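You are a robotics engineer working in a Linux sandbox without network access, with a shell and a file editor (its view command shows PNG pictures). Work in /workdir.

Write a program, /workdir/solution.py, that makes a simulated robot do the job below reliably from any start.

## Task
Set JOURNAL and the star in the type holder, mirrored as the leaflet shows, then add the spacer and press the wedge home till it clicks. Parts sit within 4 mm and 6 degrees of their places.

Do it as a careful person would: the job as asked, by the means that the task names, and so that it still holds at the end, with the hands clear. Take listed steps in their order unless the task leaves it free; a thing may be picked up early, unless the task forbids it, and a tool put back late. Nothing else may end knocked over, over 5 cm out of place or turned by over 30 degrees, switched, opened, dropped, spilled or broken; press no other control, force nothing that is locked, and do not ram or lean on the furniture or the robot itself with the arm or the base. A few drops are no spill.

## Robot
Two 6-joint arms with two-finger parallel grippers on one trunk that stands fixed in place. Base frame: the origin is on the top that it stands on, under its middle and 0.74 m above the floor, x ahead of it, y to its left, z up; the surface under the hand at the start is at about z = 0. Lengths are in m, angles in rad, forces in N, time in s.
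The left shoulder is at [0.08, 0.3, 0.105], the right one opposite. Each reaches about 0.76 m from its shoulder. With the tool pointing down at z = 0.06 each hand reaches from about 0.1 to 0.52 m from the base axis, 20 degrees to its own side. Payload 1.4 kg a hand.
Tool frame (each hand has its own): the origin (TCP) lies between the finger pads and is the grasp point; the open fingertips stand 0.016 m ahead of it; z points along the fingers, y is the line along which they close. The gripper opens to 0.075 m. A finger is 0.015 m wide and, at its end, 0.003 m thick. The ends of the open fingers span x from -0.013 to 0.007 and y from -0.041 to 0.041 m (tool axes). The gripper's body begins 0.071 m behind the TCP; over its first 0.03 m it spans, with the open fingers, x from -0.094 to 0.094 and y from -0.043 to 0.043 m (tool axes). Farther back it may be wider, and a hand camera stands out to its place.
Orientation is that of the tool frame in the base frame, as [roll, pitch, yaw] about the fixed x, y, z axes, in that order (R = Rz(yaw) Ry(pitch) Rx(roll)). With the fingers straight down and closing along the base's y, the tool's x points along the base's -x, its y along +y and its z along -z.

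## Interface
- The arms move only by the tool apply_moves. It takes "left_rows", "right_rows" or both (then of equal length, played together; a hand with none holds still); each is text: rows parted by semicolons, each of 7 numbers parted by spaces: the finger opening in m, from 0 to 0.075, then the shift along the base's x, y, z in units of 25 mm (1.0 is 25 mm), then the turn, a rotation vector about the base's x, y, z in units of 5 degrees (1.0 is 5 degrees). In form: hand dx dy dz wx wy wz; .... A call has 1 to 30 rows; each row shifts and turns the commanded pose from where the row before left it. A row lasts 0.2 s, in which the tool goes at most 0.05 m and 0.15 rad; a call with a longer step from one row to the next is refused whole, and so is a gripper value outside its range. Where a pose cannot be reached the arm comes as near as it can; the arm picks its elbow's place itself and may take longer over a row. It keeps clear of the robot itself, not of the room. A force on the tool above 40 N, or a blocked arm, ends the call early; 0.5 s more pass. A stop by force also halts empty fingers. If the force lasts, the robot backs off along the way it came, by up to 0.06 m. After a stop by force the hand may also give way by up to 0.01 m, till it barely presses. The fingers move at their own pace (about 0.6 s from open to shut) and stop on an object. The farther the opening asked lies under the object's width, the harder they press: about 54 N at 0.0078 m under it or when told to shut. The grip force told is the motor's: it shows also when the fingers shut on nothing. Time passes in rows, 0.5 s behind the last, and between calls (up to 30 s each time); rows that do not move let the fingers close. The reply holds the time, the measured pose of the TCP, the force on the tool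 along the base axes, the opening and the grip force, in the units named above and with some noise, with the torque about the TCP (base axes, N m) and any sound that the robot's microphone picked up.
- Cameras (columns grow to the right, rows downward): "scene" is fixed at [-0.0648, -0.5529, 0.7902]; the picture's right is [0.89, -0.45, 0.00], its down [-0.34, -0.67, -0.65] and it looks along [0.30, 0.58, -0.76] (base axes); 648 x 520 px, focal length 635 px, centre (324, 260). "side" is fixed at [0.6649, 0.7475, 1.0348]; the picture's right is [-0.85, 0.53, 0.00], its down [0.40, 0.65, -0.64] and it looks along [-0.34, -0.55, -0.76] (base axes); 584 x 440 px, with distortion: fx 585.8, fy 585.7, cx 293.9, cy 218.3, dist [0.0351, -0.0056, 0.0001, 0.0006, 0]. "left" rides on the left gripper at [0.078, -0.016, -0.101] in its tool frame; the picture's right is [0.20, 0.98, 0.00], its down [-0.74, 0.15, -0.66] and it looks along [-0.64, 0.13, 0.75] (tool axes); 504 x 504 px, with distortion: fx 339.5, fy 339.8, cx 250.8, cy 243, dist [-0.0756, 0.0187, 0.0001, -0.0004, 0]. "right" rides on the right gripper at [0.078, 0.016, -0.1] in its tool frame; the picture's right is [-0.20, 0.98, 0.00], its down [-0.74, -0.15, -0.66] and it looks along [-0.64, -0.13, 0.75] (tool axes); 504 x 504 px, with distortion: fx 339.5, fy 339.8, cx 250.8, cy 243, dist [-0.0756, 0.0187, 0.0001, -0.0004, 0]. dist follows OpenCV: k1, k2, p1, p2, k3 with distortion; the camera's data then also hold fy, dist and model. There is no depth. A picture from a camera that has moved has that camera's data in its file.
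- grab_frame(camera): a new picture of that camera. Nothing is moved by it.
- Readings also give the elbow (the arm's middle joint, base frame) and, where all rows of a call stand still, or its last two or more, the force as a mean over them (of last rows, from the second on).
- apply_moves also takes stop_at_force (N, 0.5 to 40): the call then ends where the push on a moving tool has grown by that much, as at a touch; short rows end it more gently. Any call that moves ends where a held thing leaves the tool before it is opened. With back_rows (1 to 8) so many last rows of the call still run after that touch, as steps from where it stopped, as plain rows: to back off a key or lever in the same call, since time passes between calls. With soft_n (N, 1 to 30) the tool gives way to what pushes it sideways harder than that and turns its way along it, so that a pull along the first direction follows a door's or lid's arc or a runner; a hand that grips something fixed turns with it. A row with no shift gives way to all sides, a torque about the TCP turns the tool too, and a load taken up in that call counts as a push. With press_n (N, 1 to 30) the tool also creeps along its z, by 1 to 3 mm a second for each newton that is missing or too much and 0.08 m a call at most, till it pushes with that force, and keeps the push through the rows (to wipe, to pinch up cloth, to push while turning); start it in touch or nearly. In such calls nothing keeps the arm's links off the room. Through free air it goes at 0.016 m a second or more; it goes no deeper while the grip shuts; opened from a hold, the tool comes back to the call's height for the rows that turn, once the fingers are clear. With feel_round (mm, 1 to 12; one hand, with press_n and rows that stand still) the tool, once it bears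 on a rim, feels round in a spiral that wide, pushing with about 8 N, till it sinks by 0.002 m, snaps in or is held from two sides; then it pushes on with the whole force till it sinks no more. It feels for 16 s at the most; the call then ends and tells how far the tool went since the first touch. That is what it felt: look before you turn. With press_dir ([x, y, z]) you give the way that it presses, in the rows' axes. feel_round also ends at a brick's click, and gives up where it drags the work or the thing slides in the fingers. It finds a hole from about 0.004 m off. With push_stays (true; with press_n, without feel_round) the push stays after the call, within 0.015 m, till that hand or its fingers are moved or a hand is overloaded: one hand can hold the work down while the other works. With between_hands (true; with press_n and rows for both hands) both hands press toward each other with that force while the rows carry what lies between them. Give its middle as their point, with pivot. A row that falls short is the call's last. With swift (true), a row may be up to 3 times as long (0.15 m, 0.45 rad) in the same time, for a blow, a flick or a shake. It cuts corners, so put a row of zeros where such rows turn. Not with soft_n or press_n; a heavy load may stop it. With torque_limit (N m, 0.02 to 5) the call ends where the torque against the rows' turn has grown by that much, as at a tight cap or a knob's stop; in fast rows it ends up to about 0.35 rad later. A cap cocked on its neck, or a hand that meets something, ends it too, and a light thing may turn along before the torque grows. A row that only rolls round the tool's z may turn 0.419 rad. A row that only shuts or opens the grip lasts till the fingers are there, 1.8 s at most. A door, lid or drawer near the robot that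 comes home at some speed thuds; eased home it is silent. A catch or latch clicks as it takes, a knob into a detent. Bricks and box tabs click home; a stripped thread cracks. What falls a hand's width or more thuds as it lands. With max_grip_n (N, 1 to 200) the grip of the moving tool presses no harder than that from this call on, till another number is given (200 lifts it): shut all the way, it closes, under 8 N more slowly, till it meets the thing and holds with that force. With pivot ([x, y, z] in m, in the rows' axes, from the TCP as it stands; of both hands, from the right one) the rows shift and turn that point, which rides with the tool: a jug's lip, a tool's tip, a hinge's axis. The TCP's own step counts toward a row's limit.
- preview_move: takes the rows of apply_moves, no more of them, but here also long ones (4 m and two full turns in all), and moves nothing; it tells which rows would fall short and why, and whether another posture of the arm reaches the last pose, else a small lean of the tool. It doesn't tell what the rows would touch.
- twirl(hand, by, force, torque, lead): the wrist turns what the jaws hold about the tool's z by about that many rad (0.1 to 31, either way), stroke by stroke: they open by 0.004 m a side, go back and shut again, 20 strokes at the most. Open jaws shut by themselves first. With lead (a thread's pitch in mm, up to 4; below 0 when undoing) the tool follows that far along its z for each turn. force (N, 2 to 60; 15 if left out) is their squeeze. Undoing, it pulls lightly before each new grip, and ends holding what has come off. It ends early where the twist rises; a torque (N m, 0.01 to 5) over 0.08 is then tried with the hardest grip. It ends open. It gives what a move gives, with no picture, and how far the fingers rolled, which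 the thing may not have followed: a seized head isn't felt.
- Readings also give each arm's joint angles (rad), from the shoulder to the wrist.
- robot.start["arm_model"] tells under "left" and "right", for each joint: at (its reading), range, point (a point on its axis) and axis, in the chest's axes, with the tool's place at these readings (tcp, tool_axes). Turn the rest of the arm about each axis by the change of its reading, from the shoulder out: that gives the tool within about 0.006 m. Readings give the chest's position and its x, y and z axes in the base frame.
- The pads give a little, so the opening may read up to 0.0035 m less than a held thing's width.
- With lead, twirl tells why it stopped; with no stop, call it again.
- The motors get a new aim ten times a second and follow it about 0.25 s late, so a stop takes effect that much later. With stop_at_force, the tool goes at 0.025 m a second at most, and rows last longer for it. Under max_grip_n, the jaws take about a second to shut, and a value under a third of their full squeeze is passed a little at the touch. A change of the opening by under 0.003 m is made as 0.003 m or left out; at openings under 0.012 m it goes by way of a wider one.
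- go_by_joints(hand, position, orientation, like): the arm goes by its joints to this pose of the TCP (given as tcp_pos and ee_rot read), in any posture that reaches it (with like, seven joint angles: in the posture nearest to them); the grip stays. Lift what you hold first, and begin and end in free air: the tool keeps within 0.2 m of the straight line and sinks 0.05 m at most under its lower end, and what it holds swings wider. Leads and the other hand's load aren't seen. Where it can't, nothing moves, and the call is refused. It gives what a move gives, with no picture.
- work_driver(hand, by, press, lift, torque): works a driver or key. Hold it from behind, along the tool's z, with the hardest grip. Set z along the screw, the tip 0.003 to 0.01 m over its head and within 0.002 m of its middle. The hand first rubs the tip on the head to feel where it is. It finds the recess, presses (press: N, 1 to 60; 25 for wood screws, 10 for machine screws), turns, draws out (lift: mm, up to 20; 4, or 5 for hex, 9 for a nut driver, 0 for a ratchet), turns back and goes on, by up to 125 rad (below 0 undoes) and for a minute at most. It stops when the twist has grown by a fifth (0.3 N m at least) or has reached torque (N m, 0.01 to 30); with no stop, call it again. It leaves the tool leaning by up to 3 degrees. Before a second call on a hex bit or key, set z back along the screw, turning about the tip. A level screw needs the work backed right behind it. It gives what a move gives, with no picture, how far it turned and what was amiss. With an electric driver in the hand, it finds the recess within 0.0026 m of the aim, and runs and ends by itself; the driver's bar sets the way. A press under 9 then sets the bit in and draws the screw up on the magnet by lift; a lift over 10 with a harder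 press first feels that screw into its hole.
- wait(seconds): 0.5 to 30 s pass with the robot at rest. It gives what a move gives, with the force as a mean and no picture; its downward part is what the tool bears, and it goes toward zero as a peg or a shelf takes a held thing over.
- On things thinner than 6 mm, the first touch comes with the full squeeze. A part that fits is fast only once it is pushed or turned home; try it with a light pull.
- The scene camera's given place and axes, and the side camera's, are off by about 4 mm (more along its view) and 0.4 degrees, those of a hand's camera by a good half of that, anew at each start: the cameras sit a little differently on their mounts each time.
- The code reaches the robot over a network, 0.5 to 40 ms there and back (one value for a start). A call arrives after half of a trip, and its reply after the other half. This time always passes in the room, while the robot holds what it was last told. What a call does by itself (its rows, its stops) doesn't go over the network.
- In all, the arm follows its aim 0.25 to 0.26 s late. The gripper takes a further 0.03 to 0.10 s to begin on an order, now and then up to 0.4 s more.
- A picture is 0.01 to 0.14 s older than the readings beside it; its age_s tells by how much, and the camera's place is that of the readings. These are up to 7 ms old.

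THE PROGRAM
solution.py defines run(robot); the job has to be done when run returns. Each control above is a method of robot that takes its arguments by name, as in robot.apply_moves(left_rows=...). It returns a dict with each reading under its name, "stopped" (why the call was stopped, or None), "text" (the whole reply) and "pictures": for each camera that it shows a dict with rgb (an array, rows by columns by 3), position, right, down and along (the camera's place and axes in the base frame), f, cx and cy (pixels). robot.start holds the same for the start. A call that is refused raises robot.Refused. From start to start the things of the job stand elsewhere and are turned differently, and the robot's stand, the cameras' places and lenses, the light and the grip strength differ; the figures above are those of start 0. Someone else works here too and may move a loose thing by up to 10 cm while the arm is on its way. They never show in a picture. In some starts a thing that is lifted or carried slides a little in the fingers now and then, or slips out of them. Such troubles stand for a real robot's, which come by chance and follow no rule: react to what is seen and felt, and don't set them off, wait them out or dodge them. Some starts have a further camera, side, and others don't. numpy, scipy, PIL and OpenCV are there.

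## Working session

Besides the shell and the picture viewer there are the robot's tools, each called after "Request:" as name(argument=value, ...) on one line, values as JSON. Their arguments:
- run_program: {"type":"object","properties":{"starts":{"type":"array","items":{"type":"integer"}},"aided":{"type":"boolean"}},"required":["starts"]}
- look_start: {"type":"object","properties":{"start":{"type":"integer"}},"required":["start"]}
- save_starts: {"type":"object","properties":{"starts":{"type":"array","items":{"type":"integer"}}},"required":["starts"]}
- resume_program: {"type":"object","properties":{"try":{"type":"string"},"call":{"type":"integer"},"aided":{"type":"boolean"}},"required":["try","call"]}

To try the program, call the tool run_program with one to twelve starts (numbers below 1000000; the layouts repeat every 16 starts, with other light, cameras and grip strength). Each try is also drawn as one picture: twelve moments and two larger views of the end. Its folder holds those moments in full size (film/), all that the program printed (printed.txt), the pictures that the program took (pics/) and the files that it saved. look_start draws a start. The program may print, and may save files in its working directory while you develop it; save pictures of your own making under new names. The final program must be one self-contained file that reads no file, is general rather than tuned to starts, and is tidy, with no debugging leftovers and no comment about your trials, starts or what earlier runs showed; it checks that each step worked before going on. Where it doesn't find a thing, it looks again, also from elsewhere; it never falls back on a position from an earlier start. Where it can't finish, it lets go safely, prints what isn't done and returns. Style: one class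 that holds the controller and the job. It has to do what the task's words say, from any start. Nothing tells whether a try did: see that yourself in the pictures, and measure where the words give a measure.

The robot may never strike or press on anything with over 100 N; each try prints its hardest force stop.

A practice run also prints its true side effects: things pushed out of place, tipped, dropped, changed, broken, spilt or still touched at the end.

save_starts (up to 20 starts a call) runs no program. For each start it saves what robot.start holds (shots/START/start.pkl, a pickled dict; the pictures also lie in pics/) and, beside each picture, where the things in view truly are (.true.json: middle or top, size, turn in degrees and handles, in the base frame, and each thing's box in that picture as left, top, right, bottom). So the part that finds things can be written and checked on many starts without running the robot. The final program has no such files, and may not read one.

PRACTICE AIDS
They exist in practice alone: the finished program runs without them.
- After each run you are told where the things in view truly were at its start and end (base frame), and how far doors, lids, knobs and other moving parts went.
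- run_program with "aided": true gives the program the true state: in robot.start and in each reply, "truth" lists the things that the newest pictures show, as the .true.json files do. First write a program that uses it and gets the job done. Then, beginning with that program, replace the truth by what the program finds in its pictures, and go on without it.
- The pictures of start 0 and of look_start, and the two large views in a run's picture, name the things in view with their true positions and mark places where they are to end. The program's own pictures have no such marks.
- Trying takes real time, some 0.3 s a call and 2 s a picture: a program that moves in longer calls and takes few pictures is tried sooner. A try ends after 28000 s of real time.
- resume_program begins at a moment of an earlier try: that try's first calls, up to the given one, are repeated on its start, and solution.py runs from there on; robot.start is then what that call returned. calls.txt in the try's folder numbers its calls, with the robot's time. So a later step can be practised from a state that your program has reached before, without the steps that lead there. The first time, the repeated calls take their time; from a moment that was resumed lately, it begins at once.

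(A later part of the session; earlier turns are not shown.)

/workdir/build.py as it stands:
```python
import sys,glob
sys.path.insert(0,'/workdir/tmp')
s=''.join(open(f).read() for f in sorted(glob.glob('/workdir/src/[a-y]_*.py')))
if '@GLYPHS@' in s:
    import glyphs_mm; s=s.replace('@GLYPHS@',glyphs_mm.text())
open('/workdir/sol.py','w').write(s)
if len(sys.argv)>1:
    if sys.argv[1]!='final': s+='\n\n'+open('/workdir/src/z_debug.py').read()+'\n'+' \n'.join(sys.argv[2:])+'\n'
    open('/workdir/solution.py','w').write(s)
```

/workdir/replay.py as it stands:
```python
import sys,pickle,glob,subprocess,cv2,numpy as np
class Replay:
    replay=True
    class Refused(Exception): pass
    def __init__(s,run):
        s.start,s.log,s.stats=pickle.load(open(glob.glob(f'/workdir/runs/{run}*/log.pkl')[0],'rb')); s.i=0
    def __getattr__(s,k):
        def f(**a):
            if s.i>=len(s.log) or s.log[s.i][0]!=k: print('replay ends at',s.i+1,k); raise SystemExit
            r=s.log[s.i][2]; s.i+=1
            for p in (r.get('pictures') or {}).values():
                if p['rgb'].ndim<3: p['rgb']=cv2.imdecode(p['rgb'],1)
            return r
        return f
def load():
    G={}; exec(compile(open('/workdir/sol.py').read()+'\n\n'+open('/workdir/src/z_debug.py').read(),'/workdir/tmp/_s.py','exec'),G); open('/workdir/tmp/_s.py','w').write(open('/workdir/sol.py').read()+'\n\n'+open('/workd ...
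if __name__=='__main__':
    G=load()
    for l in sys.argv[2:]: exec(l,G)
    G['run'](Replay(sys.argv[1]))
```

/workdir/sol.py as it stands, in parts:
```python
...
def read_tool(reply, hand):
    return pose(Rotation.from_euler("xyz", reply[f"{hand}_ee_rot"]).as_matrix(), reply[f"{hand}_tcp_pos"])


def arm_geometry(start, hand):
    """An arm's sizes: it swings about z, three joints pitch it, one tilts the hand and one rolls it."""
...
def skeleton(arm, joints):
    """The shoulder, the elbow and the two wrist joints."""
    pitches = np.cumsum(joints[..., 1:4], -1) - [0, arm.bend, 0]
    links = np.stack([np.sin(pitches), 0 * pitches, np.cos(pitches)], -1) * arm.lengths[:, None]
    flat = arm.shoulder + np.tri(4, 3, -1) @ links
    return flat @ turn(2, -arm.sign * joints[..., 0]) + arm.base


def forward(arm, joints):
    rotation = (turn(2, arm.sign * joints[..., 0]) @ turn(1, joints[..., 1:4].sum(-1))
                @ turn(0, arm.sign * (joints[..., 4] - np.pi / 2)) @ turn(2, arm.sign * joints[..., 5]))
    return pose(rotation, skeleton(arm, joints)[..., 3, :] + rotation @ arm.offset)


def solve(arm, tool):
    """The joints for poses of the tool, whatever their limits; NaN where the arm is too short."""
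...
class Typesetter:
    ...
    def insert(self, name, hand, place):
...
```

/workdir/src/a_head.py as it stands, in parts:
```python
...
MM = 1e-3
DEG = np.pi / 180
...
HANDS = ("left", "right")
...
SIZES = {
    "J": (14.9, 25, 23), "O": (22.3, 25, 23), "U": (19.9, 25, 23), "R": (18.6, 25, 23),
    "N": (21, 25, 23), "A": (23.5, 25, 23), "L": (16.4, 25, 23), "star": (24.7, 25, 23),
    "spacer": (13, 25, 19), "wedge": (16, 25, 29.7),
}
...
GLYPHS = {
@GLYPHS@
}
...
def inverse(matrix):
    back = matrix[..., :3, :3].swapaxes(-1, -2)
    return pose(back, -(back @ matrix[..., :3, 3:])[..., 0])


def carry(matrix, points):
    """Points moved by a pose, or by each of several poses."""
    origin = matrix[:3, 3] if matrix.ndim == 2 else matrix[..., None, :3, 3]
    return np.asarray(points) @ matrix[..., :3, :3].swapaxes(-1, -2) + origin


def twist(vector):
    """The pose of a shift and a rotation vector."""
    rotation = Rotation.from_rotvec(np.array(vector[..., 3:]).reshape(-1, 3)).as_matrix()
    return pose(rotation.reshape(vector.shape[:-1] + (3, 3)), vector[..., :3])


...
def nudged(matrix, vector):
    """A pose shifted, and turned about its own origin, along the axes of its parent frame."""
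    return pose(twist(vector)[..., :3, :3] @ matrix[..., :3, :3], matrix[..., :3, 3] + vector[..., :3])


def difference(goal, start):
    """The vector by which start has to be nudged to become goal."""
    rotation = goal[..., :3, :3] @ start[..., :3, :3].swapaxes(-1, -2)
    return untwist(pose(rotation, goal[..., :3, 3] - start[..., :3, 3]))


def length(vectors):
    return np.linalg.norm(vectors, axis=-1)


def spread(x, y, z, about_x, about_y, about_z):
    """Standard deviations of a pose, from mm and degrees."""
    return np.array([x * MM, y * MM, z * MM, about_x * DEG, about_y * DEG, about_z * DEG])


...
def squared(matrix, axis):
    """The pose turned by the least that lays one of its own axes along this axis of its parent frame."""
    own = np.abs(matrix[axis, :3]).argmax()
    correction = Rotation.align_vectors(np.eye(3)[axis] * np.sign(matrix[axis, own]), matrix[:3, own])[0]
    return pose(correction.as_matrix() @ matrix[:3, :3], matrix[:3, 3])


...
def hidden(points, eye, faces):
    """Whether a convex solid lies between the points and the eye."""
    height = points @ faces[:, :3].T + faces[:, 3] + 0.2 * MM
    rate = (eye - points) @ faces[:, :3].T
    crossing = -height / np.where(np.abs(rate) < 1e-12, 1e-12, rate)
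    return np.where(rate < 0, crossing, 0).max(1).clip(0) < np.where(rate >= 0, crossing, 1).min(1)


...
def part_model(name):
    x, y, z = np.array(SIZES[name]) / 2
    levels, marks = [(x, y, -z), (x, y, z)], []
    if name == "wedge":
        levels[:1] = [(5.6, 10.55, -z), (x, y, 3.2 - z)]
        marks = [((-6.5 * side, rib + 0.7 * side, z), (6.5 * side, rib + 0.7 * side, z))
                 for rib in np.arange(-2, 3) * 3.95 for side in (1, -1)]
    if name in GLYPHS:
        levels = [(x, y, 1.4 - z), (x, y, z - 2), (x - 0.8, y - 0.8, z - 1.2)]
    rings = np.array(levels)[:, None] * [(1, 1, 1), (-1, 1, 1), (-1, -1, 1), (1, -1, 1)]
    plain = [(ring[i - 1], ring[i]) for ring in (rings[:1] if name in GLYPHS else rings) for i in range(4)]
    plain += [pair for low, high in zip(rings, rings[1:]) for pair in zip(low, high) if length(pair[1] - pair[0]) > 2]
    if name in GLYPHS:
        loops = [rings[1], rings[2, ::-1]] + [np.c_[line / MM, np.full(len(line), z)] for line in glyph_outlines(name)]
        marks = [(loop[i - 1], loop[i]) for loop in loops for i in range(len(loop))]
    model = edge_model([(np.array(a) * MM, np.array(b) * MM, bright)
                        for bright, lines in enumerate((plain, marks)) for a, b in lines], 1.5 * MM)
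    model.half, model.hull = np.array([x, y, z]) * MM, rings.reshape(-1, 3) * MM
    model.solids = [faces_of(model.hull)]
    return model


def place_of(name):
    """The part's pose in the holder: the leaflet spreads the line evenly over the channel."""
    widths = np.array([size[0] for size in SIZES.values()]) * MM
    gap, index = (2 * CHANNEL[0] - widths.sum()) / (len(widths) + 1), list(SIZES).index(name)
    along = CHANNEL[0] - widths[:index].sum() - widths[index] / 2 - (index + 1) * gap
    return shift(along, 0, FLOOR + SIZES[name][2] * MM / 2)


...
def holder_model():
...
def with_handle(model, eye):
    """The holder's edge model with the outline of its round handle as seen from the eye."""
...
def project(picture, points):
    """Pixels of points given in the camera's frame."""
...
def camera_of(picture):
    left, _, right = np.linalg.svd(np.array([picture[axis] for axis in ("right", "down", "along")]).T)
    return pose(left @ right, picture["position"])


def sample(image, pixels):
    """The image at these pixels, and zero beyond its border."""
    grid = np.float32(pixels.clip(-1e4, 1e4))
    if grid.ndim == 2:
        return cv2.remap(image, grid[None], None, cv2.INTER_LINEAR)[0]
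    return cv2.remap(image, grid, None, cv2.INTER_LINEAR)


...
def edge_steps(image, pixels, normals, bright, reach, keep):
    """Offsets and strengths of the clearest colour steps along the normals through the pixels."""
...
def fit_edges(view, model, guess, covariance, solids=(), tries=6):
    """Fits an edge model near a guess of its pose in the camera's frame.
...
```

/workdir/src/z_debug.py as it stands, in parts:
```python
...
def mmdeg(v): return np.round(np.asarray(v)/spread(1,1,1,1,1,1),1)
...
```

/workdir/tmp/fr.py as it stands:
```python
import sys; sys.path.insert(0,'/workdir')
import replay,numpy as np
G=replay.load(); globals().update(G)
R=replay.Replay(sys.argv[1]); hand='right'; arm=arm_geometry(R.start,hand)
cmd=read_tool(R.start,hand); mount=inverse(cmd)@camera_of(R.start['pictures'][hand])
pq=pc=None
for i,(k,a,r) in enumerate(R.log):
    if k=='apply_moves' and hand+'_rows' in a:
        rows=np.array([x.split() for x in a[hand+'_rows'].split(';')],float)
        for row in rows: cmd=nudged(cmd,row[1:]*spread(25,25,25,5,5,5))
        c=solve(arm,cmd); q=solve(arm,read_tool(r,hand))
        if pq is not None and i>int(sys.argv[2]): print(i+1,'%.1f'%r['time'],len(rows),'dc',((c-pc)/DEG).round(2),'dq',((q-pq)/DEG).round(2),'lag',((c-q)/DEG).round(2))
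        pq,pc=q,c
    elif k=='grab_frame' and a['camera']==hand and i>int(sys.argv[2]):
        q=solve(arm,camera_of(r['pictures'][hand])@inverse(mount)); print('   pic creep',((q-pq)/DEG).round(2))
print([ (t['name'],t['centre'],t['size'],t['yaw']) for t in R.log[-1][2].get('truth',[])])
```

```bash
cd /workdir && grep -v "identify" runs/012_start0/printed.txt | head -50 | cut -c1-170; python3 tmp/fr.py 012_start0 75 | head -90
```

```text
#75 t85 survey done; missing [] | vs truth [-1. -8.] -2 | vs truth [2. 5.] -0
#75 t85 plan J right holder lean -0 -> 0 tip [4. 0. 1.] camside 1.0  0.2s
#91 t100   in hand J [-0.1  0.1 -0.1  0.2  0.   0. ] w 0.0245 46.2
#94 t105   held J [-2.3 -0.  51.2 -0.1  0.5 -0.1] F [-0.3, 0.6, -1.0]
#98 t108   held J [-3.2 -0.8 27.6  0.1  0.   0.4] F [0.5, 1.1, 0.5]
#100 t110   held J [-3.1  0.1 12.2  0.2  0.3  0.2] F [-0.5, 0.2, -0.8]
#104 t114   held J [-3.4  0.8 12.9  0.1  0.2 -0.1] F [0.4, 0.6, -0.3]
#108 t117   held J [-3.1 -1.  12.2  0.1 -0.   0.3] F [0.3, -0.2, -1.0]
#112 t120   held J [-3.2 -0.4 12.8  0.1  0.1  0. ] F [0.0, 0.1, -1.0]
#116 t124   held J [-4.5  1.6 12.2 -0.2  0.2 -0.1] F [0.3, 1.7, -0.4]
#118 t126   held J [-2.9  0.1  2.4 -0.3 -0.3 -0.2] F [0.3, -0.2, 0.9]
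#120 t127   held J [-2.6 -0.1  2.6  0.1  0.9 -0.1] F [-0.5, 1.3, 1.5]
#123 t130 SET J [-3.5  0.1  0.   0.1 -0.  -0.4] vs truth [-3. -7.] -2
#123 t130 plan O right holder lean 0 -> -0 tip [-4.  0.  1.] camside 1.0  0.6s
#138 t144   in hand O [-0.2  0.1  0.   0.2 -0.6  0.1] w 0.0248 49.6
#141 t147   held O [-1.9  2.3 50.8  0.2  0.6 -0.4] F [0.8, 2.1, -0.7]
#145 t151   held O [-3.7 -0.2 27.2  0.   0.   0.2] F [-0.3, -1.2, -1.8]
#147 t152   held O [-3.1  0.  12.2  0.2 -0.2  0.2] F [-0.4, -0.3, 0.4]
#151 t156   held O [-2.9 -0.8 12.6 -0.1 -0.  -0. ] F [-0.6, -0.2, -1.1]
#155 t160   held O [-3.   0.7 14.   0.4  0.1  0. ] F [-0.4, 0.2, -0.2]
#159 t163   held O [-2.9  0.6 12.1  0.1 -0.1  0. ] F [2.4, 2.8, -0.8]
#163 t167   held O [-4.3 -0.2 12.8 -0.   0.4 -0.1] F [1.4, 2.5, -0.1]
#165 t168   held O [-3.1 -0.6  3.1  0.1  0.1 -0. ] F [-0.3, -0.6, 0.4]
#167 t170   held O [-1.2 -0.6  3.4  0.1  0.2  0.5] F [-0.9, 0.7, 0.4]
#170 t173 SET O [-3.  -0.1  0.   0.1 -0.   0.2] vs truth [-4. -8.] -2
#170 t173 plan U right holder lean 15 -> 15 tip [-3.2  0.   3.5] camside 1.0  0.4s
   #172 apply_moves None ['right hand out of reach, approached as far as the arm can: row 6 (row 6: the arm would meet the other arm; short by 0.005 m and 0.0 rad)']
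U: the right arm stopped: a pose was out of reach
#172 t175 plan U right holder lean 15 -> 15 tip [-3.2  0.   3.5] camside 1.0  0.4s
   #173 right hand would fall short: row 1 (row 1: the arm would meet the other arm; short by 0.01 m and 0.0 rad; no clear posture reaches the last pose from 
U: the right arm finds no free way
#173 t175 plan U left holder lean -8 -> -7 tip [-7.6  0.   3.5] camside -1.0  0.4s
   #182 apply_moves None ["left hand out of reach, approached as far as the arm can: row 2 (row 2: the arm would meet the robot's body; short by 0.005 m and 0.0 rad)"]
U: the left arm stopped: a pose was out of reach
#182 t191 plan U left holder lean -7 -> -7 tip [-7.6  0.   3.5] camside -1.0  0.4s
   #188 apply_moves None ["left hand out of reach, approached as far as the arm can: row 2 (row 2: the arm would meet the robot's body; short by 0.004 m and 0.0 rad)"]
U: the left arm stopped: a pose was out of reach
#188 t196 plan U left holder lean -7 -> -7 tip [-7.6  0.   3.5] camside -1.0  0.4s
   #194 apply_moves None ["left hand out of reach, approached as far as the arm can: row 2 (row 2: the arm would meet the robot's body; short by 0.006 m and 0.0 rad)"]
U: the left arm stopped: a pose was out of reach
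#194 t200 plan U left holder lean -7 -> -7 tip [-7.6  0.   3.5] camside -1.0  0.4s
   #200 apply_moves None ["left hand out of reach, approached as far as the arm can: row 2 (row 2: the arm would meet the robot's body; short by 0.004 m and 0.0 rad)"]
U: the left arm stopped: a pose was out of reach
#200 t205 plan U left holder lean -7 -> -7 tip [-7.6  0.   3.5] camside -1.0  0.4s
   #206 apply_moves None ["left hand out of reach, approached as far as the arm can: row 2 (row 2: the arm would meet the robot's body; short by 0.005 m and 0.0 rad)"]
U: the left arm stopped: a pose was out of reach
#206 t209 plan U left holder lean -7 -> -7 tip [-7.6  0.   3.5] camside -1.0  0.4s
   #212 apply_moves None ["left hand out of reach, approached as far as the arm can: row 2 (row 2: the arm would meet the robot's body; short by 0.006 m and 0.0 rad)"]
U: the left arm stopped: a pose was out of reach
#212 t213 ORBIT
79 90.7 9 dc [52.2  16.73  5.85 -8.27 -3.77 11.98] dq [51.46 16.73  5.51 -8.04 -3.69 11.23] lag [ 0.32  0.11 -0.18  0.39 -0.    0.38]
   pic creep [ 0.04  0.17 -0.18  0.16  0.01 -0.04]
81 92.3 5 dc [ 0.97  1.73  5.26 -6.99  0.45  0.88] dq [ 1.25  1.73  4.88 -6.59  0.41  0.96] lag [ 0.04  0.11  0.2  -0.01  0.03  0.31]
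   pic creep [ 0.02  0.06 -0.08  0.14 -0.03  0.02]
83 93.7 4 dc [-0.09  1.61  3.57 -5.11  0.24  0.28] dq [-0.31  1.67  3.73 -5.24 -0.04  0.09] lag [0.26 0.05 0.04 0.11 0.31 0.5 ]
84 94.9 3 dc [-0.09 -0.44 -0.43  0.27  0.14  0.11] dq [ 0.02  0.03 -0.07  0.08  0.28  0.48] lag [ 0.15 -0.42 -0.32  0.31  0.17  0.14]
85 96.0 3 dc [-0.09 -0.47 -0.08  0.04 -0.33 -0.4 ] dq [ 0.03 -0.56 -0.16 -0.13 -0.09 -0.03] lag [ 0.03 -0.33 -0.24  0.47 -0.08 -0.24]
   pic creep [ 0.05  0.15 -0.13  0.16 -0.05  0.02]
87 97.2 3 dc [ 0.4   0.37  0.11  0.21  0.34 -0.01] dq [ 0.12  0.24 -0.1   0.32  0.07 -0.4 ] lag [ 0.31 -0.19 -0.04  0.37  0.2   0.15]
   pic creep [ 0.06  0.12 -0.13  0.11 -0.06  0.05]
89 98.4 2 dc [0. 0. 0. 0. 0. 0.] dq [-0.04 -0.01  0.01 -0.01 -0.06 -0.04] lag [ 0.34 -0.18 -0.05  0.39  0.26  0.18]
90 100.4 7 dc [ 0.1  -3.67 -8.85 12.11 -0.    0.12] dq [ 0.21 -3.47 -8.12 11.58  0.    0.21] lag [ 0.24 -0.37 -0.78  0.91  0.25  0.1 ]
   pic creep [ 0.08  0.04 -0.1   0.16 -0.02  0.05]
93 104.8 19 dc [ 82.34  17.16 -21.91   5.45  -0.87 -31.6 ] dq [ 82.16  16.48 -21.68   5.19  -0.84 -31.57] lag [ 0.42  0.31 -1.01  1.18  0.23  0.06]
   pic creep [-0.12 -0.26  0.12  0.1   0.07 -0.2 ]
95 106.3 4 dc [ 0.13  1.36  3.94 -4.67  0.34 -0.08] dq [ 0.45  1.49  3.32 -4.01  0.45  0.05] lag [ 0.09  0.18 -0.39  0.52  0.12 -0.07]
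96 107.4 3 dc [-0.22 -0.39  0.19 -0.39 -0.32  0.11] dq [-0.17 -0.02  0.01 -0.08 -0.09 -0.05] lag [ 0.04 -0.19 -0.21  0.21 -0.11  0.1 ]
97 108.5 3 dc [-0.2  -0.11  0.18 -0.31 -0.04  0.14] dq [-0.13 -0.06  0.27 -0.46  0.04 -0.07] lag [-0.03 -0.23 -0.31  0.36 -0.19  0.3 ]
   pic creep [-0.03 -0.24  0.24  0.01  0.05 -0.06]
99 110.0 4 dc [-0.19  1.18  2.64 -3.42 -0.    0.16] dq [-0.2   0.63  2.81 -3.59 -0.11  0.14] lag [-0.02  0.32 -0.47  0.52 -0.08  0.32]
   pic creep [-0.03 -0.24  0.21 -0.03  0.16 -0.13]
101 111.2 3 dc [-0.01  0.29 -0.55  0.42  0.33  0.08] dq [-0.11  0.39 -0.05  0.11  0.09  0.18] lag [ 0.08  0.22 -0.97  0.83  0.16  0.23]
102 112.3 3 dc [ 0.2  -0.31 -0.32  0.31 -0.01 -0.06] dq [ 0.17 -0.06 -0.52  0.38  0.06 -0.06] lag [ 0.11 -0.03 -0.77  0.75  0.1   0.23]
103 113.5 3 dc [ 0.18 -0.08  0.43 -0.22 -0.13  0.02] dq [ 0.01  0.01  0.06 -0.04 -0.11  0.01] lag [ 0.28 -0.12 -0.39  0.57  0.07  0.24]
   pic creep [-0.06 -0.26  0.17  0.03  0.11 -0.07]
105 114.7 3 dc [0.1  0.06 0.04 0.27 0.16 0.01] dq [0.02 0.04 0.14 0.24 0.02 0.02] lag [ 0.37 -0.09 -0.5   0.6   0.21  0.23]
106 115.8 3 dc [ 0.18 -0.05 -0.3  -0.21  0.02  0.12] dq [ 0.19 -0.04  0.05 -0.2   0.05 -0.1 ] lag [ 0.36 -0.1  -0.84  0.58  0.18  0.45]
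107 117.0 3 dc [ 0.05  0.07 -0.15  0.11 -0.05  0.07] dq [ 0.22  0.04 -0.07  0.03  0.    0.05] lag [ 0.19 -0.06 -0.92  0.66  0.12  0.47]
   pic creep [-0.12 -0.25  0.2  -0.    0.05 -0.15]
109 118.2 3 dc [-0.34  0.15 -0.15  0.26 -0.11 -0.11] dq [-0.21 -0.02 -0.12  0.09 -0.02 -0.04] lag [ 0.06  0.12 -0.95  0.83  0.03  0.4 ]
110 119.4 3 dc [-0.22  0.21 -0.04  0.01 -0.13  0.16] dq [-0.13  0.07 -0.08  0.08 -0.04  0.04] lag [-0.03  0.25 -0.9   0.76 -0.07  0.52]
111 120.5 3 dc [-0.12 -0.01  0.15 -0.23 -0.06  0.08] dq [-0.03  0.05 -0.06 -0.01  0.06  0.2 ] lag [-0.12  0.19 -0.69  0.55 -0.18  0.4 ]
   pic creep [-0.08 -0.3   0.24 -0.    0.07 -0.11]
113 121.8 3 dc [-0.14  0.06  0.1   0.04 -0.01 -0.35] dq [-0.1  -0.02  0.08 -0.17 -0.04  0.01] lag [-0.15  0.28 -0.67  0.75 -0.15  0.04]
114 122.9 3 dc [-0.03  0.04 -0.14  0.26 -0.03 -0.03] dq [ 0.    0.04  0.03  0.25 -0.02 -0.11] lag [-0.19  0.28 -0.84  0.76 -0.16  0.13]
115 124.0 3 dc [-0.03  0.   -0.19 -0.22  0.01 -0.06] dq [-0.29  0.4  -0.54 -0.07 -0.25 -0.18] lag [ 0.07 -0.13 -0.48  0.61  0.11  0.24]
   pic creep [-0.13 -0.25  0.18  0.03  0.04 -0.19]
117 125.7 5 dc [ 0.25  0.69  2.16 -2.44  0.33  0.18] dq [ 0.14  0.51  1.73 -1.95 -0.02  0.14] lag [ 0.18  0.05 -0.05  0.11  0.46  0.28]
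   pic creep [-0.09 -0.33  0.32 -0.03  0.09 -0.13]
119 127.1 4 dc [-0.47 -1.43  1.39 -0.52 -0.09 -0.6 ] dq [-0.14 -1.15  1.3  -1.11 -0.01 -0.01] lag [-0.16 -0.24  0.05  0.7   0.38 -0.3 ]
   pic creep [-0.07 -0.23  0.18 -0.03  0.1  -0.16]
121 128.3 2 dc [0. 0. 0. 0. 0. 0.] dq [ 0.   -0.01  0.12  0.14 -0.04 -0.06] lag [-0.16 -0.23 -0.07  0.56  0.42 -0.24]
122 130.1 6 dc [-0.01 -2.18 -8.18 10.23 -0.   -0.01] dq [-0.2  -2.08 -7.53 10.22  0.01 -0.21] lag [ 0.02 -0.34 -0.72  0.57  0.4  -0.05]
   pic creep [-0.02 -0.17  0.09  0.07  0.12 -0.01]
125 133.1 9 dc [-46.6   11.76 -13.77   1.64   0.91  -7.85] dq [-46.59  11.03 -13.72   1.51   1.29  -7.83] lag [ 0.02  0.4  -0.76  0.7   0.02 -0.08]
   pic creep [-0.14 -0.07  0.03  0.05 -0.05 -0.14]
127 134.7 5 dc [ 0.08  1.36  5.91 -6.84 -0.35  0.23] dq [ 0.05  1.44  5.37 -6.42 -0.13 -0.07] lag [ 0.05  0.32 -0.22  0.28 -0.2   0.23]
128 135.9 3 dc [ 0.25 -0.23  0.27 -0.27 -0.26  0.32] dq [ 0.1   0.18 -0.03  0.05 -0.15  0.1 ] lag [ 0.19 -0.08  0.08 -0.04 -0.31  0.45]
129 137.0 3 dc [ 0.19 -0.25  0.3  -0.32 -0.13  0.24] dq [ 0.14 -0.02  0.38 -0.44 -0.1   0.03] lag [ 0.24 -0.32  0.    0.08 -0.34  0.66]
   pic creep [-0.09 -0.07  0.    0.05 -0.   -0.13]
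131 138.4 4 dc [-0.14  1.18  3.16 -4.24  0.09  0.08] dq [-0.01  0.69  3.19 -4.15 -0.12  0.28] lag [ 0.12  0.17 -0.03 -0.   -0.13  0.46]
   pic creep [-0.06 -0.11  0.09  0.04  0.04 -0.02]
133 139.6 3 dc [-0.2   0.08  0.13 -0.08  0.37 -0.01] dq [-0.18  0.04  0.28 -0.27  0.03  0.05] lag [ 0.1   0.21 -0.18  0.19  0.21  0.4 ]
134 140.8 3 dc [-0.15  0.04 -0.41  0.29  0.21 -0.12] dq [-0.22 -0.02 -0.14  0.09  0.03  0.01] lag [ 0.16  0.27 -0.45  0.39  0.4   0.27]
   pic creep [-0.13 -0.05  0.03  0.06  0.03 -0.2 ]
136 142.0 2 dc [0. 0. 0. 0. 0. 0.] dq [ 0.07  0.26 -0.26  0.25  0.12 -0.05] lag [ 0.1   0.01 -0.19  0.14  0.27  0.32]
137 143.9 7 dc [ 0.11 -2.62 -8.34 10.6  -0.01  0.11] dq [-0.02 -1.7  -8.16 10.11 -0.   -0.02] lag [ 0.23 -0.91 -0.37  0.63  0.27  0.45]
   pic creep [-0.06 -0.17  0.15 -0.07  0.04 -0.09]
140 147.2 13 dc [48.69 -5.7   4.33  2.04 -0.57  9.23] dq [48.42 -6.25  4.44  1.75 -0.54  9.11] lag [ 0.49 -0.36 -0.48  0.91  0.24  0.57]
   pic creep [-0.11 -0.28  0.24 -0.02  0.07 -0.14]
142 148.7 4 dc [ 0.42  1.2   4.   -4.49  0.25 -0.05] dq [ 0.52  0.7   3.88 -3.98  0.18  0.11] lag [ 0.4   0.13 -0.35  0.41  0.31  0.4 ]
143 149.8 3 dc [ 0.09  0.5  -0.43 -0.23 -0.19 -0.05] dq [ 0.03  0.7  -0.07 -0.13 -0.09  0.02] lag [ 0.46 -0.07 -0.71  0.31  0.2   0.34]
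144 150.9 3 dc [ 0.01 -0.38 -0.24 -0.1   0.01 -0.11] dq [ 0.12  0.04 -0.3  -0.22  0.03 -0.16] lag [ 0.34 -0.49 -0.65  0.43  0.18  0.39]
   pic creep [-0.1  -0.33  0.35 -0.15  0.11 -0.11]
146 152.4 4 dc [-0.21  0.84  3.2  -3.46  0.22  0.22] dq [-0.05  0.41  3.   -3.54  0.2   0.13] lag [ 0.18 -0.06 -0.45  0.5   0.2   0.48]
   pic creep [-0.04 -0.25  0.22 -0.    0.13 -0.05]
148 153.7 3 dc [-0.14 -0.52  0.3  -0.26 -0.26  0.15] dq [-0.13  0.02  0.21 -0.3  -0.02  0.22] lag [ 0.16 -0.6  -0.36  0.54 -0.04  0.42]
149 154.8 3 dc [-0.12 -0.2  -0.24  0.27 -0.14 -0.28] dq [ 0.   -0.19  0.09 -0.   -0.03  0.  ] lag [ 0.04 -0.61 -0.69  0.82 -0.15  0.14]
150 155.9 3 dc [-0.12 -0.   -0.19  0.22 -0.11 -0.13] dq [-0.11 -0.12 -0.    0.1  -0.31 -0.11] lag [ 0.02 -0.49 -0.88  0.93  0.05  0.12]
   pic creep [-0.09 -0.24  0.16  0.02  0.08 -0.11]
152 157.2 3 dc [-0.11  0.05 -0.07 -0.05  0.29 -0.15] dq [-0.3   0.05 -0.11  0.08 -0.   -0.24] lag [ 0.21 -0.49 -0.83  0.79  0.34  0.21]
153 158.3 3 dc [ 0.21 -0.11  0.11 -0.26  0.13  0.22] dq [ 0.28 -0.32  0.11 -0.33  0.38  0.12] lag [ 0.14 -0.28 -0.83  0.87  0.1   0.32]
154 159.5 3 dc [ 0.3   0.35 -0.12  0.29 -0.28  0.1 ] dq [ 0.25  0.01 -0.02  0.14 -0.08  0.14] lag [ 0.18  0.05 -0.92  1.01 -0.11  0.28]
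   pic creep [-0.15 -0.28  0.24 -0.03  0.07 -0.16]
156 160.7 3 dc [-0.33  0.16  0.33 -0.29 -0.27 -0.3 ] dq [-0.29  0.31 -0.13  0.3  -0.4  -0.13] lag [ 0.14 -0.1  -0.47  0.42  0.02  0.11]
157 161.9 3 dc [-0.   -0.39  0.23 -0.41  0.33  0.01] dq [-0.08 -0.07  0.13 -0.42  0.01  0.03] lag [ 0.22 -0.42 -0.36  0.44  0.34  0.09]
158 163.0 3 dc [ 0.09 -0.09  0.11  0.07  0.11 -0.01] dq [ 0.06 -0.15  0.25 -0.25  0.13 -0.11] lag [ 0.25 -0.37 -0.5   0.76  0.31  0.19]
   pic creep [-0.09 -0.27  0.29 -0.05  0.11 -0.11]
160 164.3 3 dc [-0.03 -0.16  0.22  0.01 -0.01  0.05] dq [ 0.02 -0.05  0.26 -0.01  0.12 -0.1 ] lag [ 0.21 -0.48 -0.55  0.79  0.18  0.33]
161 165.4 3 dc [ 0.17 -0.06 -0.43  0.02 -0.31  0.27] dq [ 0.19 -0.02 -0.25  0.16 -0.09  0.19] lag [ 0.18 -0.52 -0.73  0.64 -0.04  0.42]
162 166.6 3 dc [ 0.17 -0.04  0.16 -0.3  -0.04  0.12] dq [ 0.03 -0.23  0.18 -0.54 -0.23  0.15] lag [ 0.32 -0.33 -0.75  0.89  0.15  0.39]
   pic creep [-0.07 -0.15  0.07  0.1   0.1  -0.11]
164 168.2 5 dc [-0.12  0.99  2.02 -2.29  0.38 -0.42] dq [-0.03  0.33  1.9  -2.12  0.08 -0.15] lag [ 0.23  0.33 -0.63  0.73  0.44  0.11]
   pic creep [-0.07 -0.24  0.21  0.01  0.14 -0.07]
166 169.7 4 dc [-0.48 -1.51  1.58 -0.64 -0.17 -0.43] dq [-0.33 -0.78  1.   -0.56 -0.13 -0.55] lag [ 0.07 -0.39 -0.05  0.65  0.4   0.23]
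   pic creep [-0.06 -0.22  0.15  0.07  0.16 -0.09]
168 170.9 2 dc [0. 0. 0. 0. 0. 0.] dq [ 0.03  0.    0.05 -0.    0.2   0.09] lag [ 0.04 -0.4  -0.1   0.66  0.2   0.14]
169 172.7 6 dc [-0.01 -1.96 -8.25 10.08 -0.   -0.01] dq [-0.2  -2.14 -7.41  9.96  0.06 -0.21] lag [ 0.23 -0.22 -0.94  0.77  0.14  0.34]
   pic creep [-0.09 -0.25  0.29 -0.06  0.07 -0.16]
172 175.0 7 dc [ 18.16  17.73 -25.11  -7.94  -2.18  12.33] dq [ 17.45  16.26 -23.84  -7.71  -2.1   11.79] lag [ 0.94  1.24 -2.2   0.54  0.06  0.87]
```

```bash
cd /workdir && cat > tmp/bias.py <<'E'
import sys; sys.path.insert(0,'/workdir')
import replay,numpy as np
from scipy.optimize import least_squares
G=replay.load(); globals().update(G)
R=replay.Replay(sys.argv[1])
for hand in HANDS:
    arm=arm_geometry(R.start,hand); T=[read_tool(R.start,hand)];C=[camera_of(R.start['pictures'][hand])]; last=R.start; J=[last[hand+'_joint angles']]
    for k,a,r in R.log:
        if k=='apply_moves': last=r
        if k=='grab_frame' and a['camera']==hand: T.append(read_tool(last,hand)); C.append(camera_of(r['pictures'][hand])); p=r['pictures'][hand]; J.append(last[hand+'_joint angles'])
    T=np.array(T);C=np.array(C); M0=inverse(T[0])@C[0]; J=np.delete(np.array(J),2,1)
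    W=spread(1,1,1,.57,.57,.57)
    def res(x,use): return (difference(C,nudged(T,x[:6]*use)@M0@twist(x[6:]))/W).ravel()
    for use in (np.zeros(6),np.r_[1,1,1,0,0,0],np.ones(6)):
        o=least_squares(res,np.zeros(12),args=(use,)); print(hand,len(T),mmdeg(o.x[:6]*10)/10,mmdeg(o.x[6:]*10)/10,'rms',o.fun.reshape(-1,6).std(0).round(2))
    print('joint reading - solve(tool)',((J-solve(arm,T))/DEG).mean(0).round(2),((J-solve(arm,T))/DEG).std(0).round(2))
    print('joint reading - solve(cam)',((J-solve(arm,C@inverse(M0)))/DEG).mean(0).round(2),((J-solve(arm,C@inverse(M0)))/DEG).std(0).round(2))
print({k:v for k,v in p.items() if k!='rgb'})
E
python3 tmp/bias.py 012
```

```text
left 28 [   0.   1105.12 -335.3   -68.55   -0.63    6.  ] [ 0.07  0.32  0.23  0.06 -0.09 -0.05] rms [0.2  0.28 0.19 0.11 0.1  0.07]
left 28 [ -0.13  -0.16   0.75  70.03 -90.45   2.83] [ 0.23 -0.22  0.72  0.06 -0.09 -0.05] rms [0.18 0.22 0.19 0.11 0.1  0.07]
left 28 [-0.15 -0.04  0.77  0.08  0.    0.1 ] [ 0.38 -0.28  0.78  0.01 -0.17 -0.  ] rms [0.18 0.22 0.21 0.09 0.06 0.07]
joint reading - solve(tool) [ 0.01 -0.01 -0.08  0.09  0.01  0.03] [0.05 0.06 0.06 0.05 0.05 0.05]
joint reading - solve(cam) [ 0.01 -0.11  0.01  0.05  0.05  0.06] [0.08 0.08 0.07 0.08 0.09 0.07]
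right 55 [    0.     477.59 -1767.07     3.3     -1.57     4.94] [-0.29 -0.28 -0.87  0.01 -0.04 -0.07] rms [0.33 0.35 0.17 0.09 0.11 0.06]
right 55 [ 0.62 -0.47 -0.57 98.29 -2.65 28.41] [ 0.26  0.09 -1.2   0.01 -0.04 -0.07] rms [0.17 0.18 0.17 0.09 0.11 0.06]
right 55 [ 0.67 -0.35 -0.56  0.08 -0.03 -0.01] [ 0.26  0.15 -1.25  0.06 -0.05 -0.08] rms [0.17 0.18 0.19 0.07 0.07 0.06]
joint reading - solve(tool) [ 0.   -0.01 -0.09  0.1  -0.    0.  ] [0.05 0.06 0.06 0.07 0.04 0.06]
joint reading - solve(cam) [ 0.08  0.17 -0.26  0.12 -0.05  0.1 ] [0.08 0.16 0.21 0.15 0.06 0.07]
{'position': array([0.26, 0.08, 0.22]), 'right': array([-0.26, -0.96, -0.04]), 'down': array([-0.79,  0.19,  0.58]), 'along': array([-0.55,  0.19, -0.81]), 'f': 339.5, 'cx': 250.8, 'cy': 243.0, 'fy': 339.8, 'dist': array([-0.08,  0.02,  0.  , -0.  ,  0.  ]), 'model': 'radial', 'age_s': 0.109}
```

```bash
cd /workdir && cat > tmp/tri.py <<'E'
import sys,pickle; sys.path.insert(0,'/workdir')
import replay,numpy as np
G=replay.load(); globals().update(G)
V=pickle.load(open(sys.argv[1],'rb'))
M={n:part_model(n) for n in SIZES}; H=holder_model(); obs={}
for n,hand,pic,cam,rel,solids,op in V:
    view=SimpleNamespace(picture=pic,image=np.float32(pic['rgb']),open=op)
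    g=inverse(cam); ins=[k for k in rel if k in SIZES and abs(rel[k][1,3])<.003]
    so=solids+[(g@rel[k],f) for k in ins for f in M[k].solids]
    f=fit_edges(view,with_handle(H,cam[:3,3]),g,np.diag(spread(1,1,1,.5,.5,.5)**2),so+[(None,x) for x in H.solids])
    if f is None or f.score<.55: continue
    g=f.measured; line='%d %s sc%.2f'%(n,inverse(g)[:3,3].round(2),f.score)
    for k in ins:
        so=solids+[(g@rel[j],x) for j in ins if j!=k for x in M[j].solids]+[(g,x) for x in H.solids]+[(None,x) for x in M[k].solids]
        p=fit_edges(view,M[k],g@rel[k],np.diag(spread(2,2,2,1,1,1)**2),so)
        if p is None or p.score<.55: continue
        P=inverse(g)@p.measured; top=carry(P,[0,0,M[k].half[2]]); obs.setdefault(k,[]).append((inverse(g)[:3,3],top))
        line+=' | %s %s'%(k,((top-carry(place_of(k),[0,0,M[k].half[2]]))*1e3).round(1))
    if len(ins)<3: print(line)
for k,o in obs.items():
    e=np.array([a for a,b in o]); t=np.array([b for a,b in o]); d=t-e; r=length(d); d/=r[:,None]
    A=np.eye(3)-d[:,:,None]*d[:,None]; x=np.linalg.solve(A.sum(0),np.einsum('nij,nj->i',A,e))
    ratio=r/length(x-e)-1
    print(k,len(o),'top - nominal',((x-carry(place_of(k),[0,0,M[k].half[2]]))*1e3).round(2),'rms',(length(np.einsum('nij,nj->ni',A,x-e))*1e3).mean().round(2),'range %.1f +- %.1f %%'%(np.median(ratio)*100,ratio.std()*100))
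E
python3 tmp/tri.py runs/012_start0/views.pkl; python3 -c "
import json;print([t for t in json.load(open('shots/0/pics/000_scene.true.json'))][:2] if 1 else 0)" 2>&1 | cut -c1-700; ls shots/0 shots/0/pics start0 start0/pics
```

```text
J 14 top - nominal [-3.26  0.26  0.37] rms 0.33 range -2.7 +- 0.9 %
O 15 top - nominal [-3.05 -0.06  0.39] rms 0.37 range -2.8 +- 0.8 %
star 12 top - nominal [-115.44    1.76  -13.57] rms 0.36 range -2.4 +- 1.3 %
['time_s', 'things']
shots/0:
pics
start.pkl

shots/0/pics:
000_left.json
000_left.png
000_left.true.json
000_right.json
000_right.png
000_right.true.json
000_scene.json
000_scene.png
000_scene.true.json
000_side.json
000_side.png
000_side.true.json

start0:
pics

start0/pics:
000_left.json
000_left.png
000_right.json
000_right.png
000_scene.json
000_scene.png
000_side.json
000_side.png
```

```bash
cd /workdir && cat tmp/glyphs_mm.py; cat > tmp/tri2.py <<'E'
import sys,pickle; sys.path.insert(0,'/workdir')
import replay,numpy as np
from scipy.optimize import least_squares
G=replay.load(); globals().update(G)
V=pickle.load(open(sys.argv[1],'rb'))
M={n:part_model(n) for n in SIZES}; H=holder_model()
# camera poses
views=[]
for n,hand,pic,cam,rel,solids,op in V:
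    view=SimpleNamespace(picture=pic,image=np.float32(pic['rgb']),open=op)
    g=inverse(cam); ins=[k for k in rel if k in SIZES and length(rel[k][:2,3])<.25]
    so=solids+[(g@rel[k],f) for k in ins for f in M[k].solids]
    f=fit_edges(view,with_handle(H,cam[:3,3]),g,np.diag(spread(1,1,1,.5,.5,.5)**2),so+[(None,x) for x in H.solids])
    if f is None or f.score<.6: continue
    g=f.measured
    for k in ins:
        so=solids+[(g@rel[j],x) for j in ins if j!=k for x in M[j].solids]+[(g,x) for x in H.solids]+[(None,x) for x in M[k].solids]
        p=fit_edges(view,M[k],g@rel[k],np.diag(spread(2,2,2,1,1,1)**2),so)
        if p is None or p.score<.6 or p.share<.8: continue
        views.append((k,view,g,p,so))
def groups(m):
    z=m.points[:,2]/MM; h=m.half/MM; top=h[2]
    return np.where(m.bright,np.where(z>top-.1,0,np.where(z>top-1.5,1,2)),np.where(np.abs(m.directions[:,2])>.9,3,4))
rows=[]
for k in SIZES:
    vs=[v for v in views if v[0]==k]
    if len(vs)<6 or k not in GLYPHS: continue
    m=M[k]; gr=groups(m); data=[]
    for _,view,g,p,so in vs:
        pl=p.pose; pts=carry(pl,m.points); px=project(view.picture,pts); al=project(view.picture,carry(pl,m.points+m.directions*MM))-px
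        nn=al[:,::-1]*[1,-1]/length(al)[:,None]; sh=np.ones(len(px),bool)
        for fr,fa in so:
            fr=inverse(pl if fr is None else fr); sh&=~hidden(carry(fr,pts),fr[:3,3],fa)
        o,st=edge_steps(view.image,px,nn,m.bright,2,1); ok=sh&(st[:,0]>.4)&(np.abs(o[:,0])<1.5)&(sample(view.open,px)>.99)
        data.append((view,g,ok,px+nn*o,nn,length(pl[:3,3])))
    P0=inverse(vs[0][2])@vs[0][3].pose; P0=squared(P0,2)
    def res(x):
        pts=m.points.copy(); sx=np.sign(pts[:,:2])*(np.abs(pts[:,:2])>m.half[:2]-.85*MM)
        pts[gr==0,:2]*=1+x[6]*.01; pts[gr==0,2]+=x[7]*MM
        for j,(a,b) in {1:(8,9),2:(10,None),3:(11,None),4:(12,13)}.items():
            pts[gr==j,:2]+=sx[gr==j]*x[a]*MM
            if b: pts[gr==j,2]+=x[b]*MM
        P=P0@twist(x[:6]*spread(1,1,1,0,0,1)); out=[]
        for i,(view,g,ok,tg,nn,r) in enumerate(data):
            out.append(((project(view.picture,carry(g@P,pts))+x[14+2*i:16+2*i]-tg)*nn).sum(1)[ok])
        return np.concatenate(out+[x[14:]*.7,x[:14]*.1])
    o=least_squares(res,np.zeros(14+2*len(data)),loss='soft_l1',f_scale=.3); x=o.x
    print(k,len(data),'z of outer ring %.2f'%((P0[2,3]/MM+x[2]+9.5)),'glyph %.1f%% dz %.2f | inner out %.2f dz %.2f | outer out %.2f | vertical out %.2f | bottom out %.2f dz %.2f'%tuple(x[6:14]),'rms %.2f'%o.fun.std())
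E
python3 tmp/tri2.py runs/012_start0/views.pkl
```

```text
import numpy as np,pickle,textwrap
CNT={'J':[16],'O':[16,12],'U':[18],'R':[13,7],'N':[10],'A':[8,3],'L':[6],'star':[10]}
def text():
    par=pickle.load(open('/workdir/tmp/par_use.pkl','rb')); out=[]
    for n,cs in CNT.items():
        V=par[n][1:].reshape(-1,2); parts=[]
        for l in np.split(V,np.cumsum(cs)[:-1]):
            s=' '.join('%g'%(round(v,1)+0.0) for v in l.ravel()); w=textwrap.wrap(s,102,break_on_hyphens=False)
            parts.append(('\n'+' '*(len(n)+9)).join('"%s%s"'%(x,' ' if k<len(w)-1 else '') for k,x in enumerate(w)))
        out.append('    "%s": ['%n+(',\n'+' '*(len(n)+9)).join(parts)+'],')
    return '\n'.join(out)
J 12 z of outer ring 35.54 glyph 2.1% dz -0.07 | inner out 0.41 dz -0.18 | outer out 0.29 | vertical out 0.15 | bottom out -0.67 dz 0.02 rms 0.47
O 14 z of outer ring 35.71 glyph 3.0% dz -0.11 | inner out 0.42 dz -0.26 | outer out 0.42 | vertical out 0.22 | bottom out -0.05 dz -1.02 rms 0.43
U 9 z of outer ring 21.85 glyph 2.8% dz 0.35 | inner out 0.35 dz 0.39 | outer out 0.03 | vertical out 0.17 | bottom out -0.42 dz -0.91 rms 0.45
star 10 z of outer ring 21.56 glyph 4.4% dz 0.14 | inner out 0.29 dz 0.14 | outer out 0.50 | vertical out 0.18 | bottom out -0.51 dz -1.37 rms 0.33
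```

```bash
cd /workdir && python3 - <<'E'
import json
print([t for t in json.load(open('shots/0/pics/000_scene.true.json'))['things']][:1])
s=open('tmp/glyphs_mm.py').read().replace("V=par[n][1:].reshape(-1,2)","V=par[n][1:].reshape(-1,2)*1.028"); open('tmp/glyphs_mm.py','w').write(s)
s=open('src/a_head.py').read()
a="levels = [(x, y, 1.4 - z), (x, y, z - 2), (x - 0.8, y - 0.8, z - 1.2)]"
assert a in s
s=s.replace(a,"levels = [(x, y, 1.2 - z), (x + 0.35, y + 0.35, z - 1.5), (x - 0.4, y - 0.4, z - 0.7)]")
s=s.replace("np.full(len(line), z)] for line","np.full(len(line), z + 0.4)] for line")
open('src/a_head.py','w').write(s)
E
python3 build.py; python3 tmp/tri.py runs/012_start0/views.pkl;python3 tmp/tri2.py runs/012_start0/views.pkl; grep -n "def let_go" -B32 src/d_class.py | head -5
```

```text
[{'name': 'type holder', 'centre': [0.257, 0.054, 0.012], 'size': [0.234, 0.192, 0.023], 'yaw': -92.0, 'tilt': 0, 'foot_top_z': [0.0, 0.023], 'box': [250, 211, 384, 330]}]
J 14 top - nominal [-3.28  0.25 -0.09] rms 0.31 range -0.4 +- 1.0 %
O 15 top - nominal [-3.05 -0.09 -0.08] rms 0.37 range -0.2 +- 0.7 %
star 13 top - nominal [-115.72    1.85  -14.12] rms 0.48 range -0.7 +- 1.2 %
J 12 z of outer ring 35.23 glyph -0.7% dz -0.11 | inner out 0.03 dz -0.32 | outer out 0.03 | vertical out -0.06 | bottom out -0.64 dz 0.05 rms 0.46
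O 14 z of outer ring 35.12 glyph 0.4% dz 0.09 | inner out 0.04 dz -0.11 | outer out 0.03 | vertical out -0.01 | bottom out -0.33 dz -0.56 rms 0.40
U 9 z of outer ring 21.53 glyph 0.1% dz 0.30 | inner out -0.04 dz 0.25 | outer out -0.16 | vertical out -0.02 | bottom out -0.59 dz -0.61 rms 0.43
L 6 z of outer ring 19.41 glyph -1.0% dz 0.42 | inner out -0.13 dz 0.40 | outer out 0.08 | vertical out -0.07 | bottom out -0.42 dz -0.35 rms 0.36
star 11 z of outer ring 20.80 glyph 2.1% dz 0.22 | inner out -0.08 dz 0.12 | outer out 0.15 | vertical out 0.06 | bottom out -0.41 dz -0.79 rms 0.35
552-        above = self.reach(hand, shift(z=HOVER) @ self.locate(name) @ grasp, 0.02)
553-        self.travel(hand, above, width + 18 * MM)
554-        for height, tolerance in ((HOVER, None), (20 * MM, 1.5 * MM), (0, 0.7 * MM)):
555-            for _ in range(3):
556-                if tolerance:
```

```bash
cd /workdir && cat >> tmp/orc.py <<'E'
print('-----')
T=forward(arm,Q); sk=skeleton(arm,Q)
def seg(a,b,n=25): return a[:,None]+(b-a)[:,None]*np.linspace(0,1,n)[:,None]
N=len(Q); b0=np.tile(arm.base,(N,1))
A={'tcp':T[:,None,:3,3],'tip':carry(T,[[0,0,.016]]),'hand':seg(T[:,:3,3],sk[:,3]),'h-40':carry(T,[[0,0,-.04]]),'h-70':carry(T,[[0,0,-.07]]),'h-100':carry(T,[[0,0,-.1]]),'w5':sk[:,3:4],'w4':sk[:,2:3],'fore':seg(sk[:,1],sk[:,2])[:,12:],'cam':carry(T,[[.085,.016,-.105]]),'back':carry(T,[[-.08,0,-.075]]),'mot':carry(T,[[-.044,0,-.12]])}
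B={'base':seg(b0,b0+[0,0,.1]),'sh':sk[:,:1],'upper':seg(sk[:,0],sk[:,1]),'pole':seg(b0*0,b0*0+[0,0,.8],80),'foot':seg(b0*0,b0*0+[0,0,.03],3)}
D={(a,b):length(A[a][:,:,None]-B[b][:,None]).min((1,2)) for a in A for b in B}
left=Y.copy()
for it in range(10):
    best=max(D,key=lambda k:(D[k][left]<np.sort(D[k][~Y])[3]).sum()); th=np.sort(D[best][~Y])[3]; n=(D[best][left]<th).sum()
    print(best,'%.3f'%th,n,'of',left.sum(), np.sort(D[best][left])[:n+3].round(3)[::max(1,n//8)]); left&=~(D[best]<th)
E
python3 tmp/orc.py | sed -n '/-----/,$p'
```

```text
-----
('tcp', 'foot') 0.078 11 of 117 [0.04 0.06 0.06 0.07 0.07 0.07 0.07 0.07 0.07 0.08 0.08 0.08 0.08 0.08]
('mot', 'pole') 0.046 10 of 106 [0.01 0.02 0.02 0.03 0.03 0.04 0.04 0.04 0.04 0.05 0.05 0.05 0.05]
('tcp', 'sh') 0.077 6 of 96 [0.06 0.07 0.07 0.07 0.07 0.08 0.09 0.09 0.1 ]
('cam', 'pole') 0.022 6 of 90 [0.   0.01 0.01 0.01 0.02 0.02 0.03 0.03 0.04]
('back', 'sh') 0.117 5 of 84 [0.1  0.11 0.11 0.11 0.12 0.12 0.12 0.12]
('h-70', 'foot') 0.113 4 of 79 [0.09 0.1  0.1  0.11 0.12 0.12 0.13]
('cam', 'sh') 0.069 4 of 75 [0.06 0.06 0.06 0.07 0.07 0.07 0.08]
('back', 'foot') 0.102 3 of 71 [0.07 0.1  0.1  0.11 0.11 0.12]
('tip', 'foot') 0.070 2 of 68 [0.07 0.07 0.07 0.07 0.08]
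('h-70', 'pole') 0.038 2 of 66 [0.03 0.04 0.04 0.04 0.06]
```

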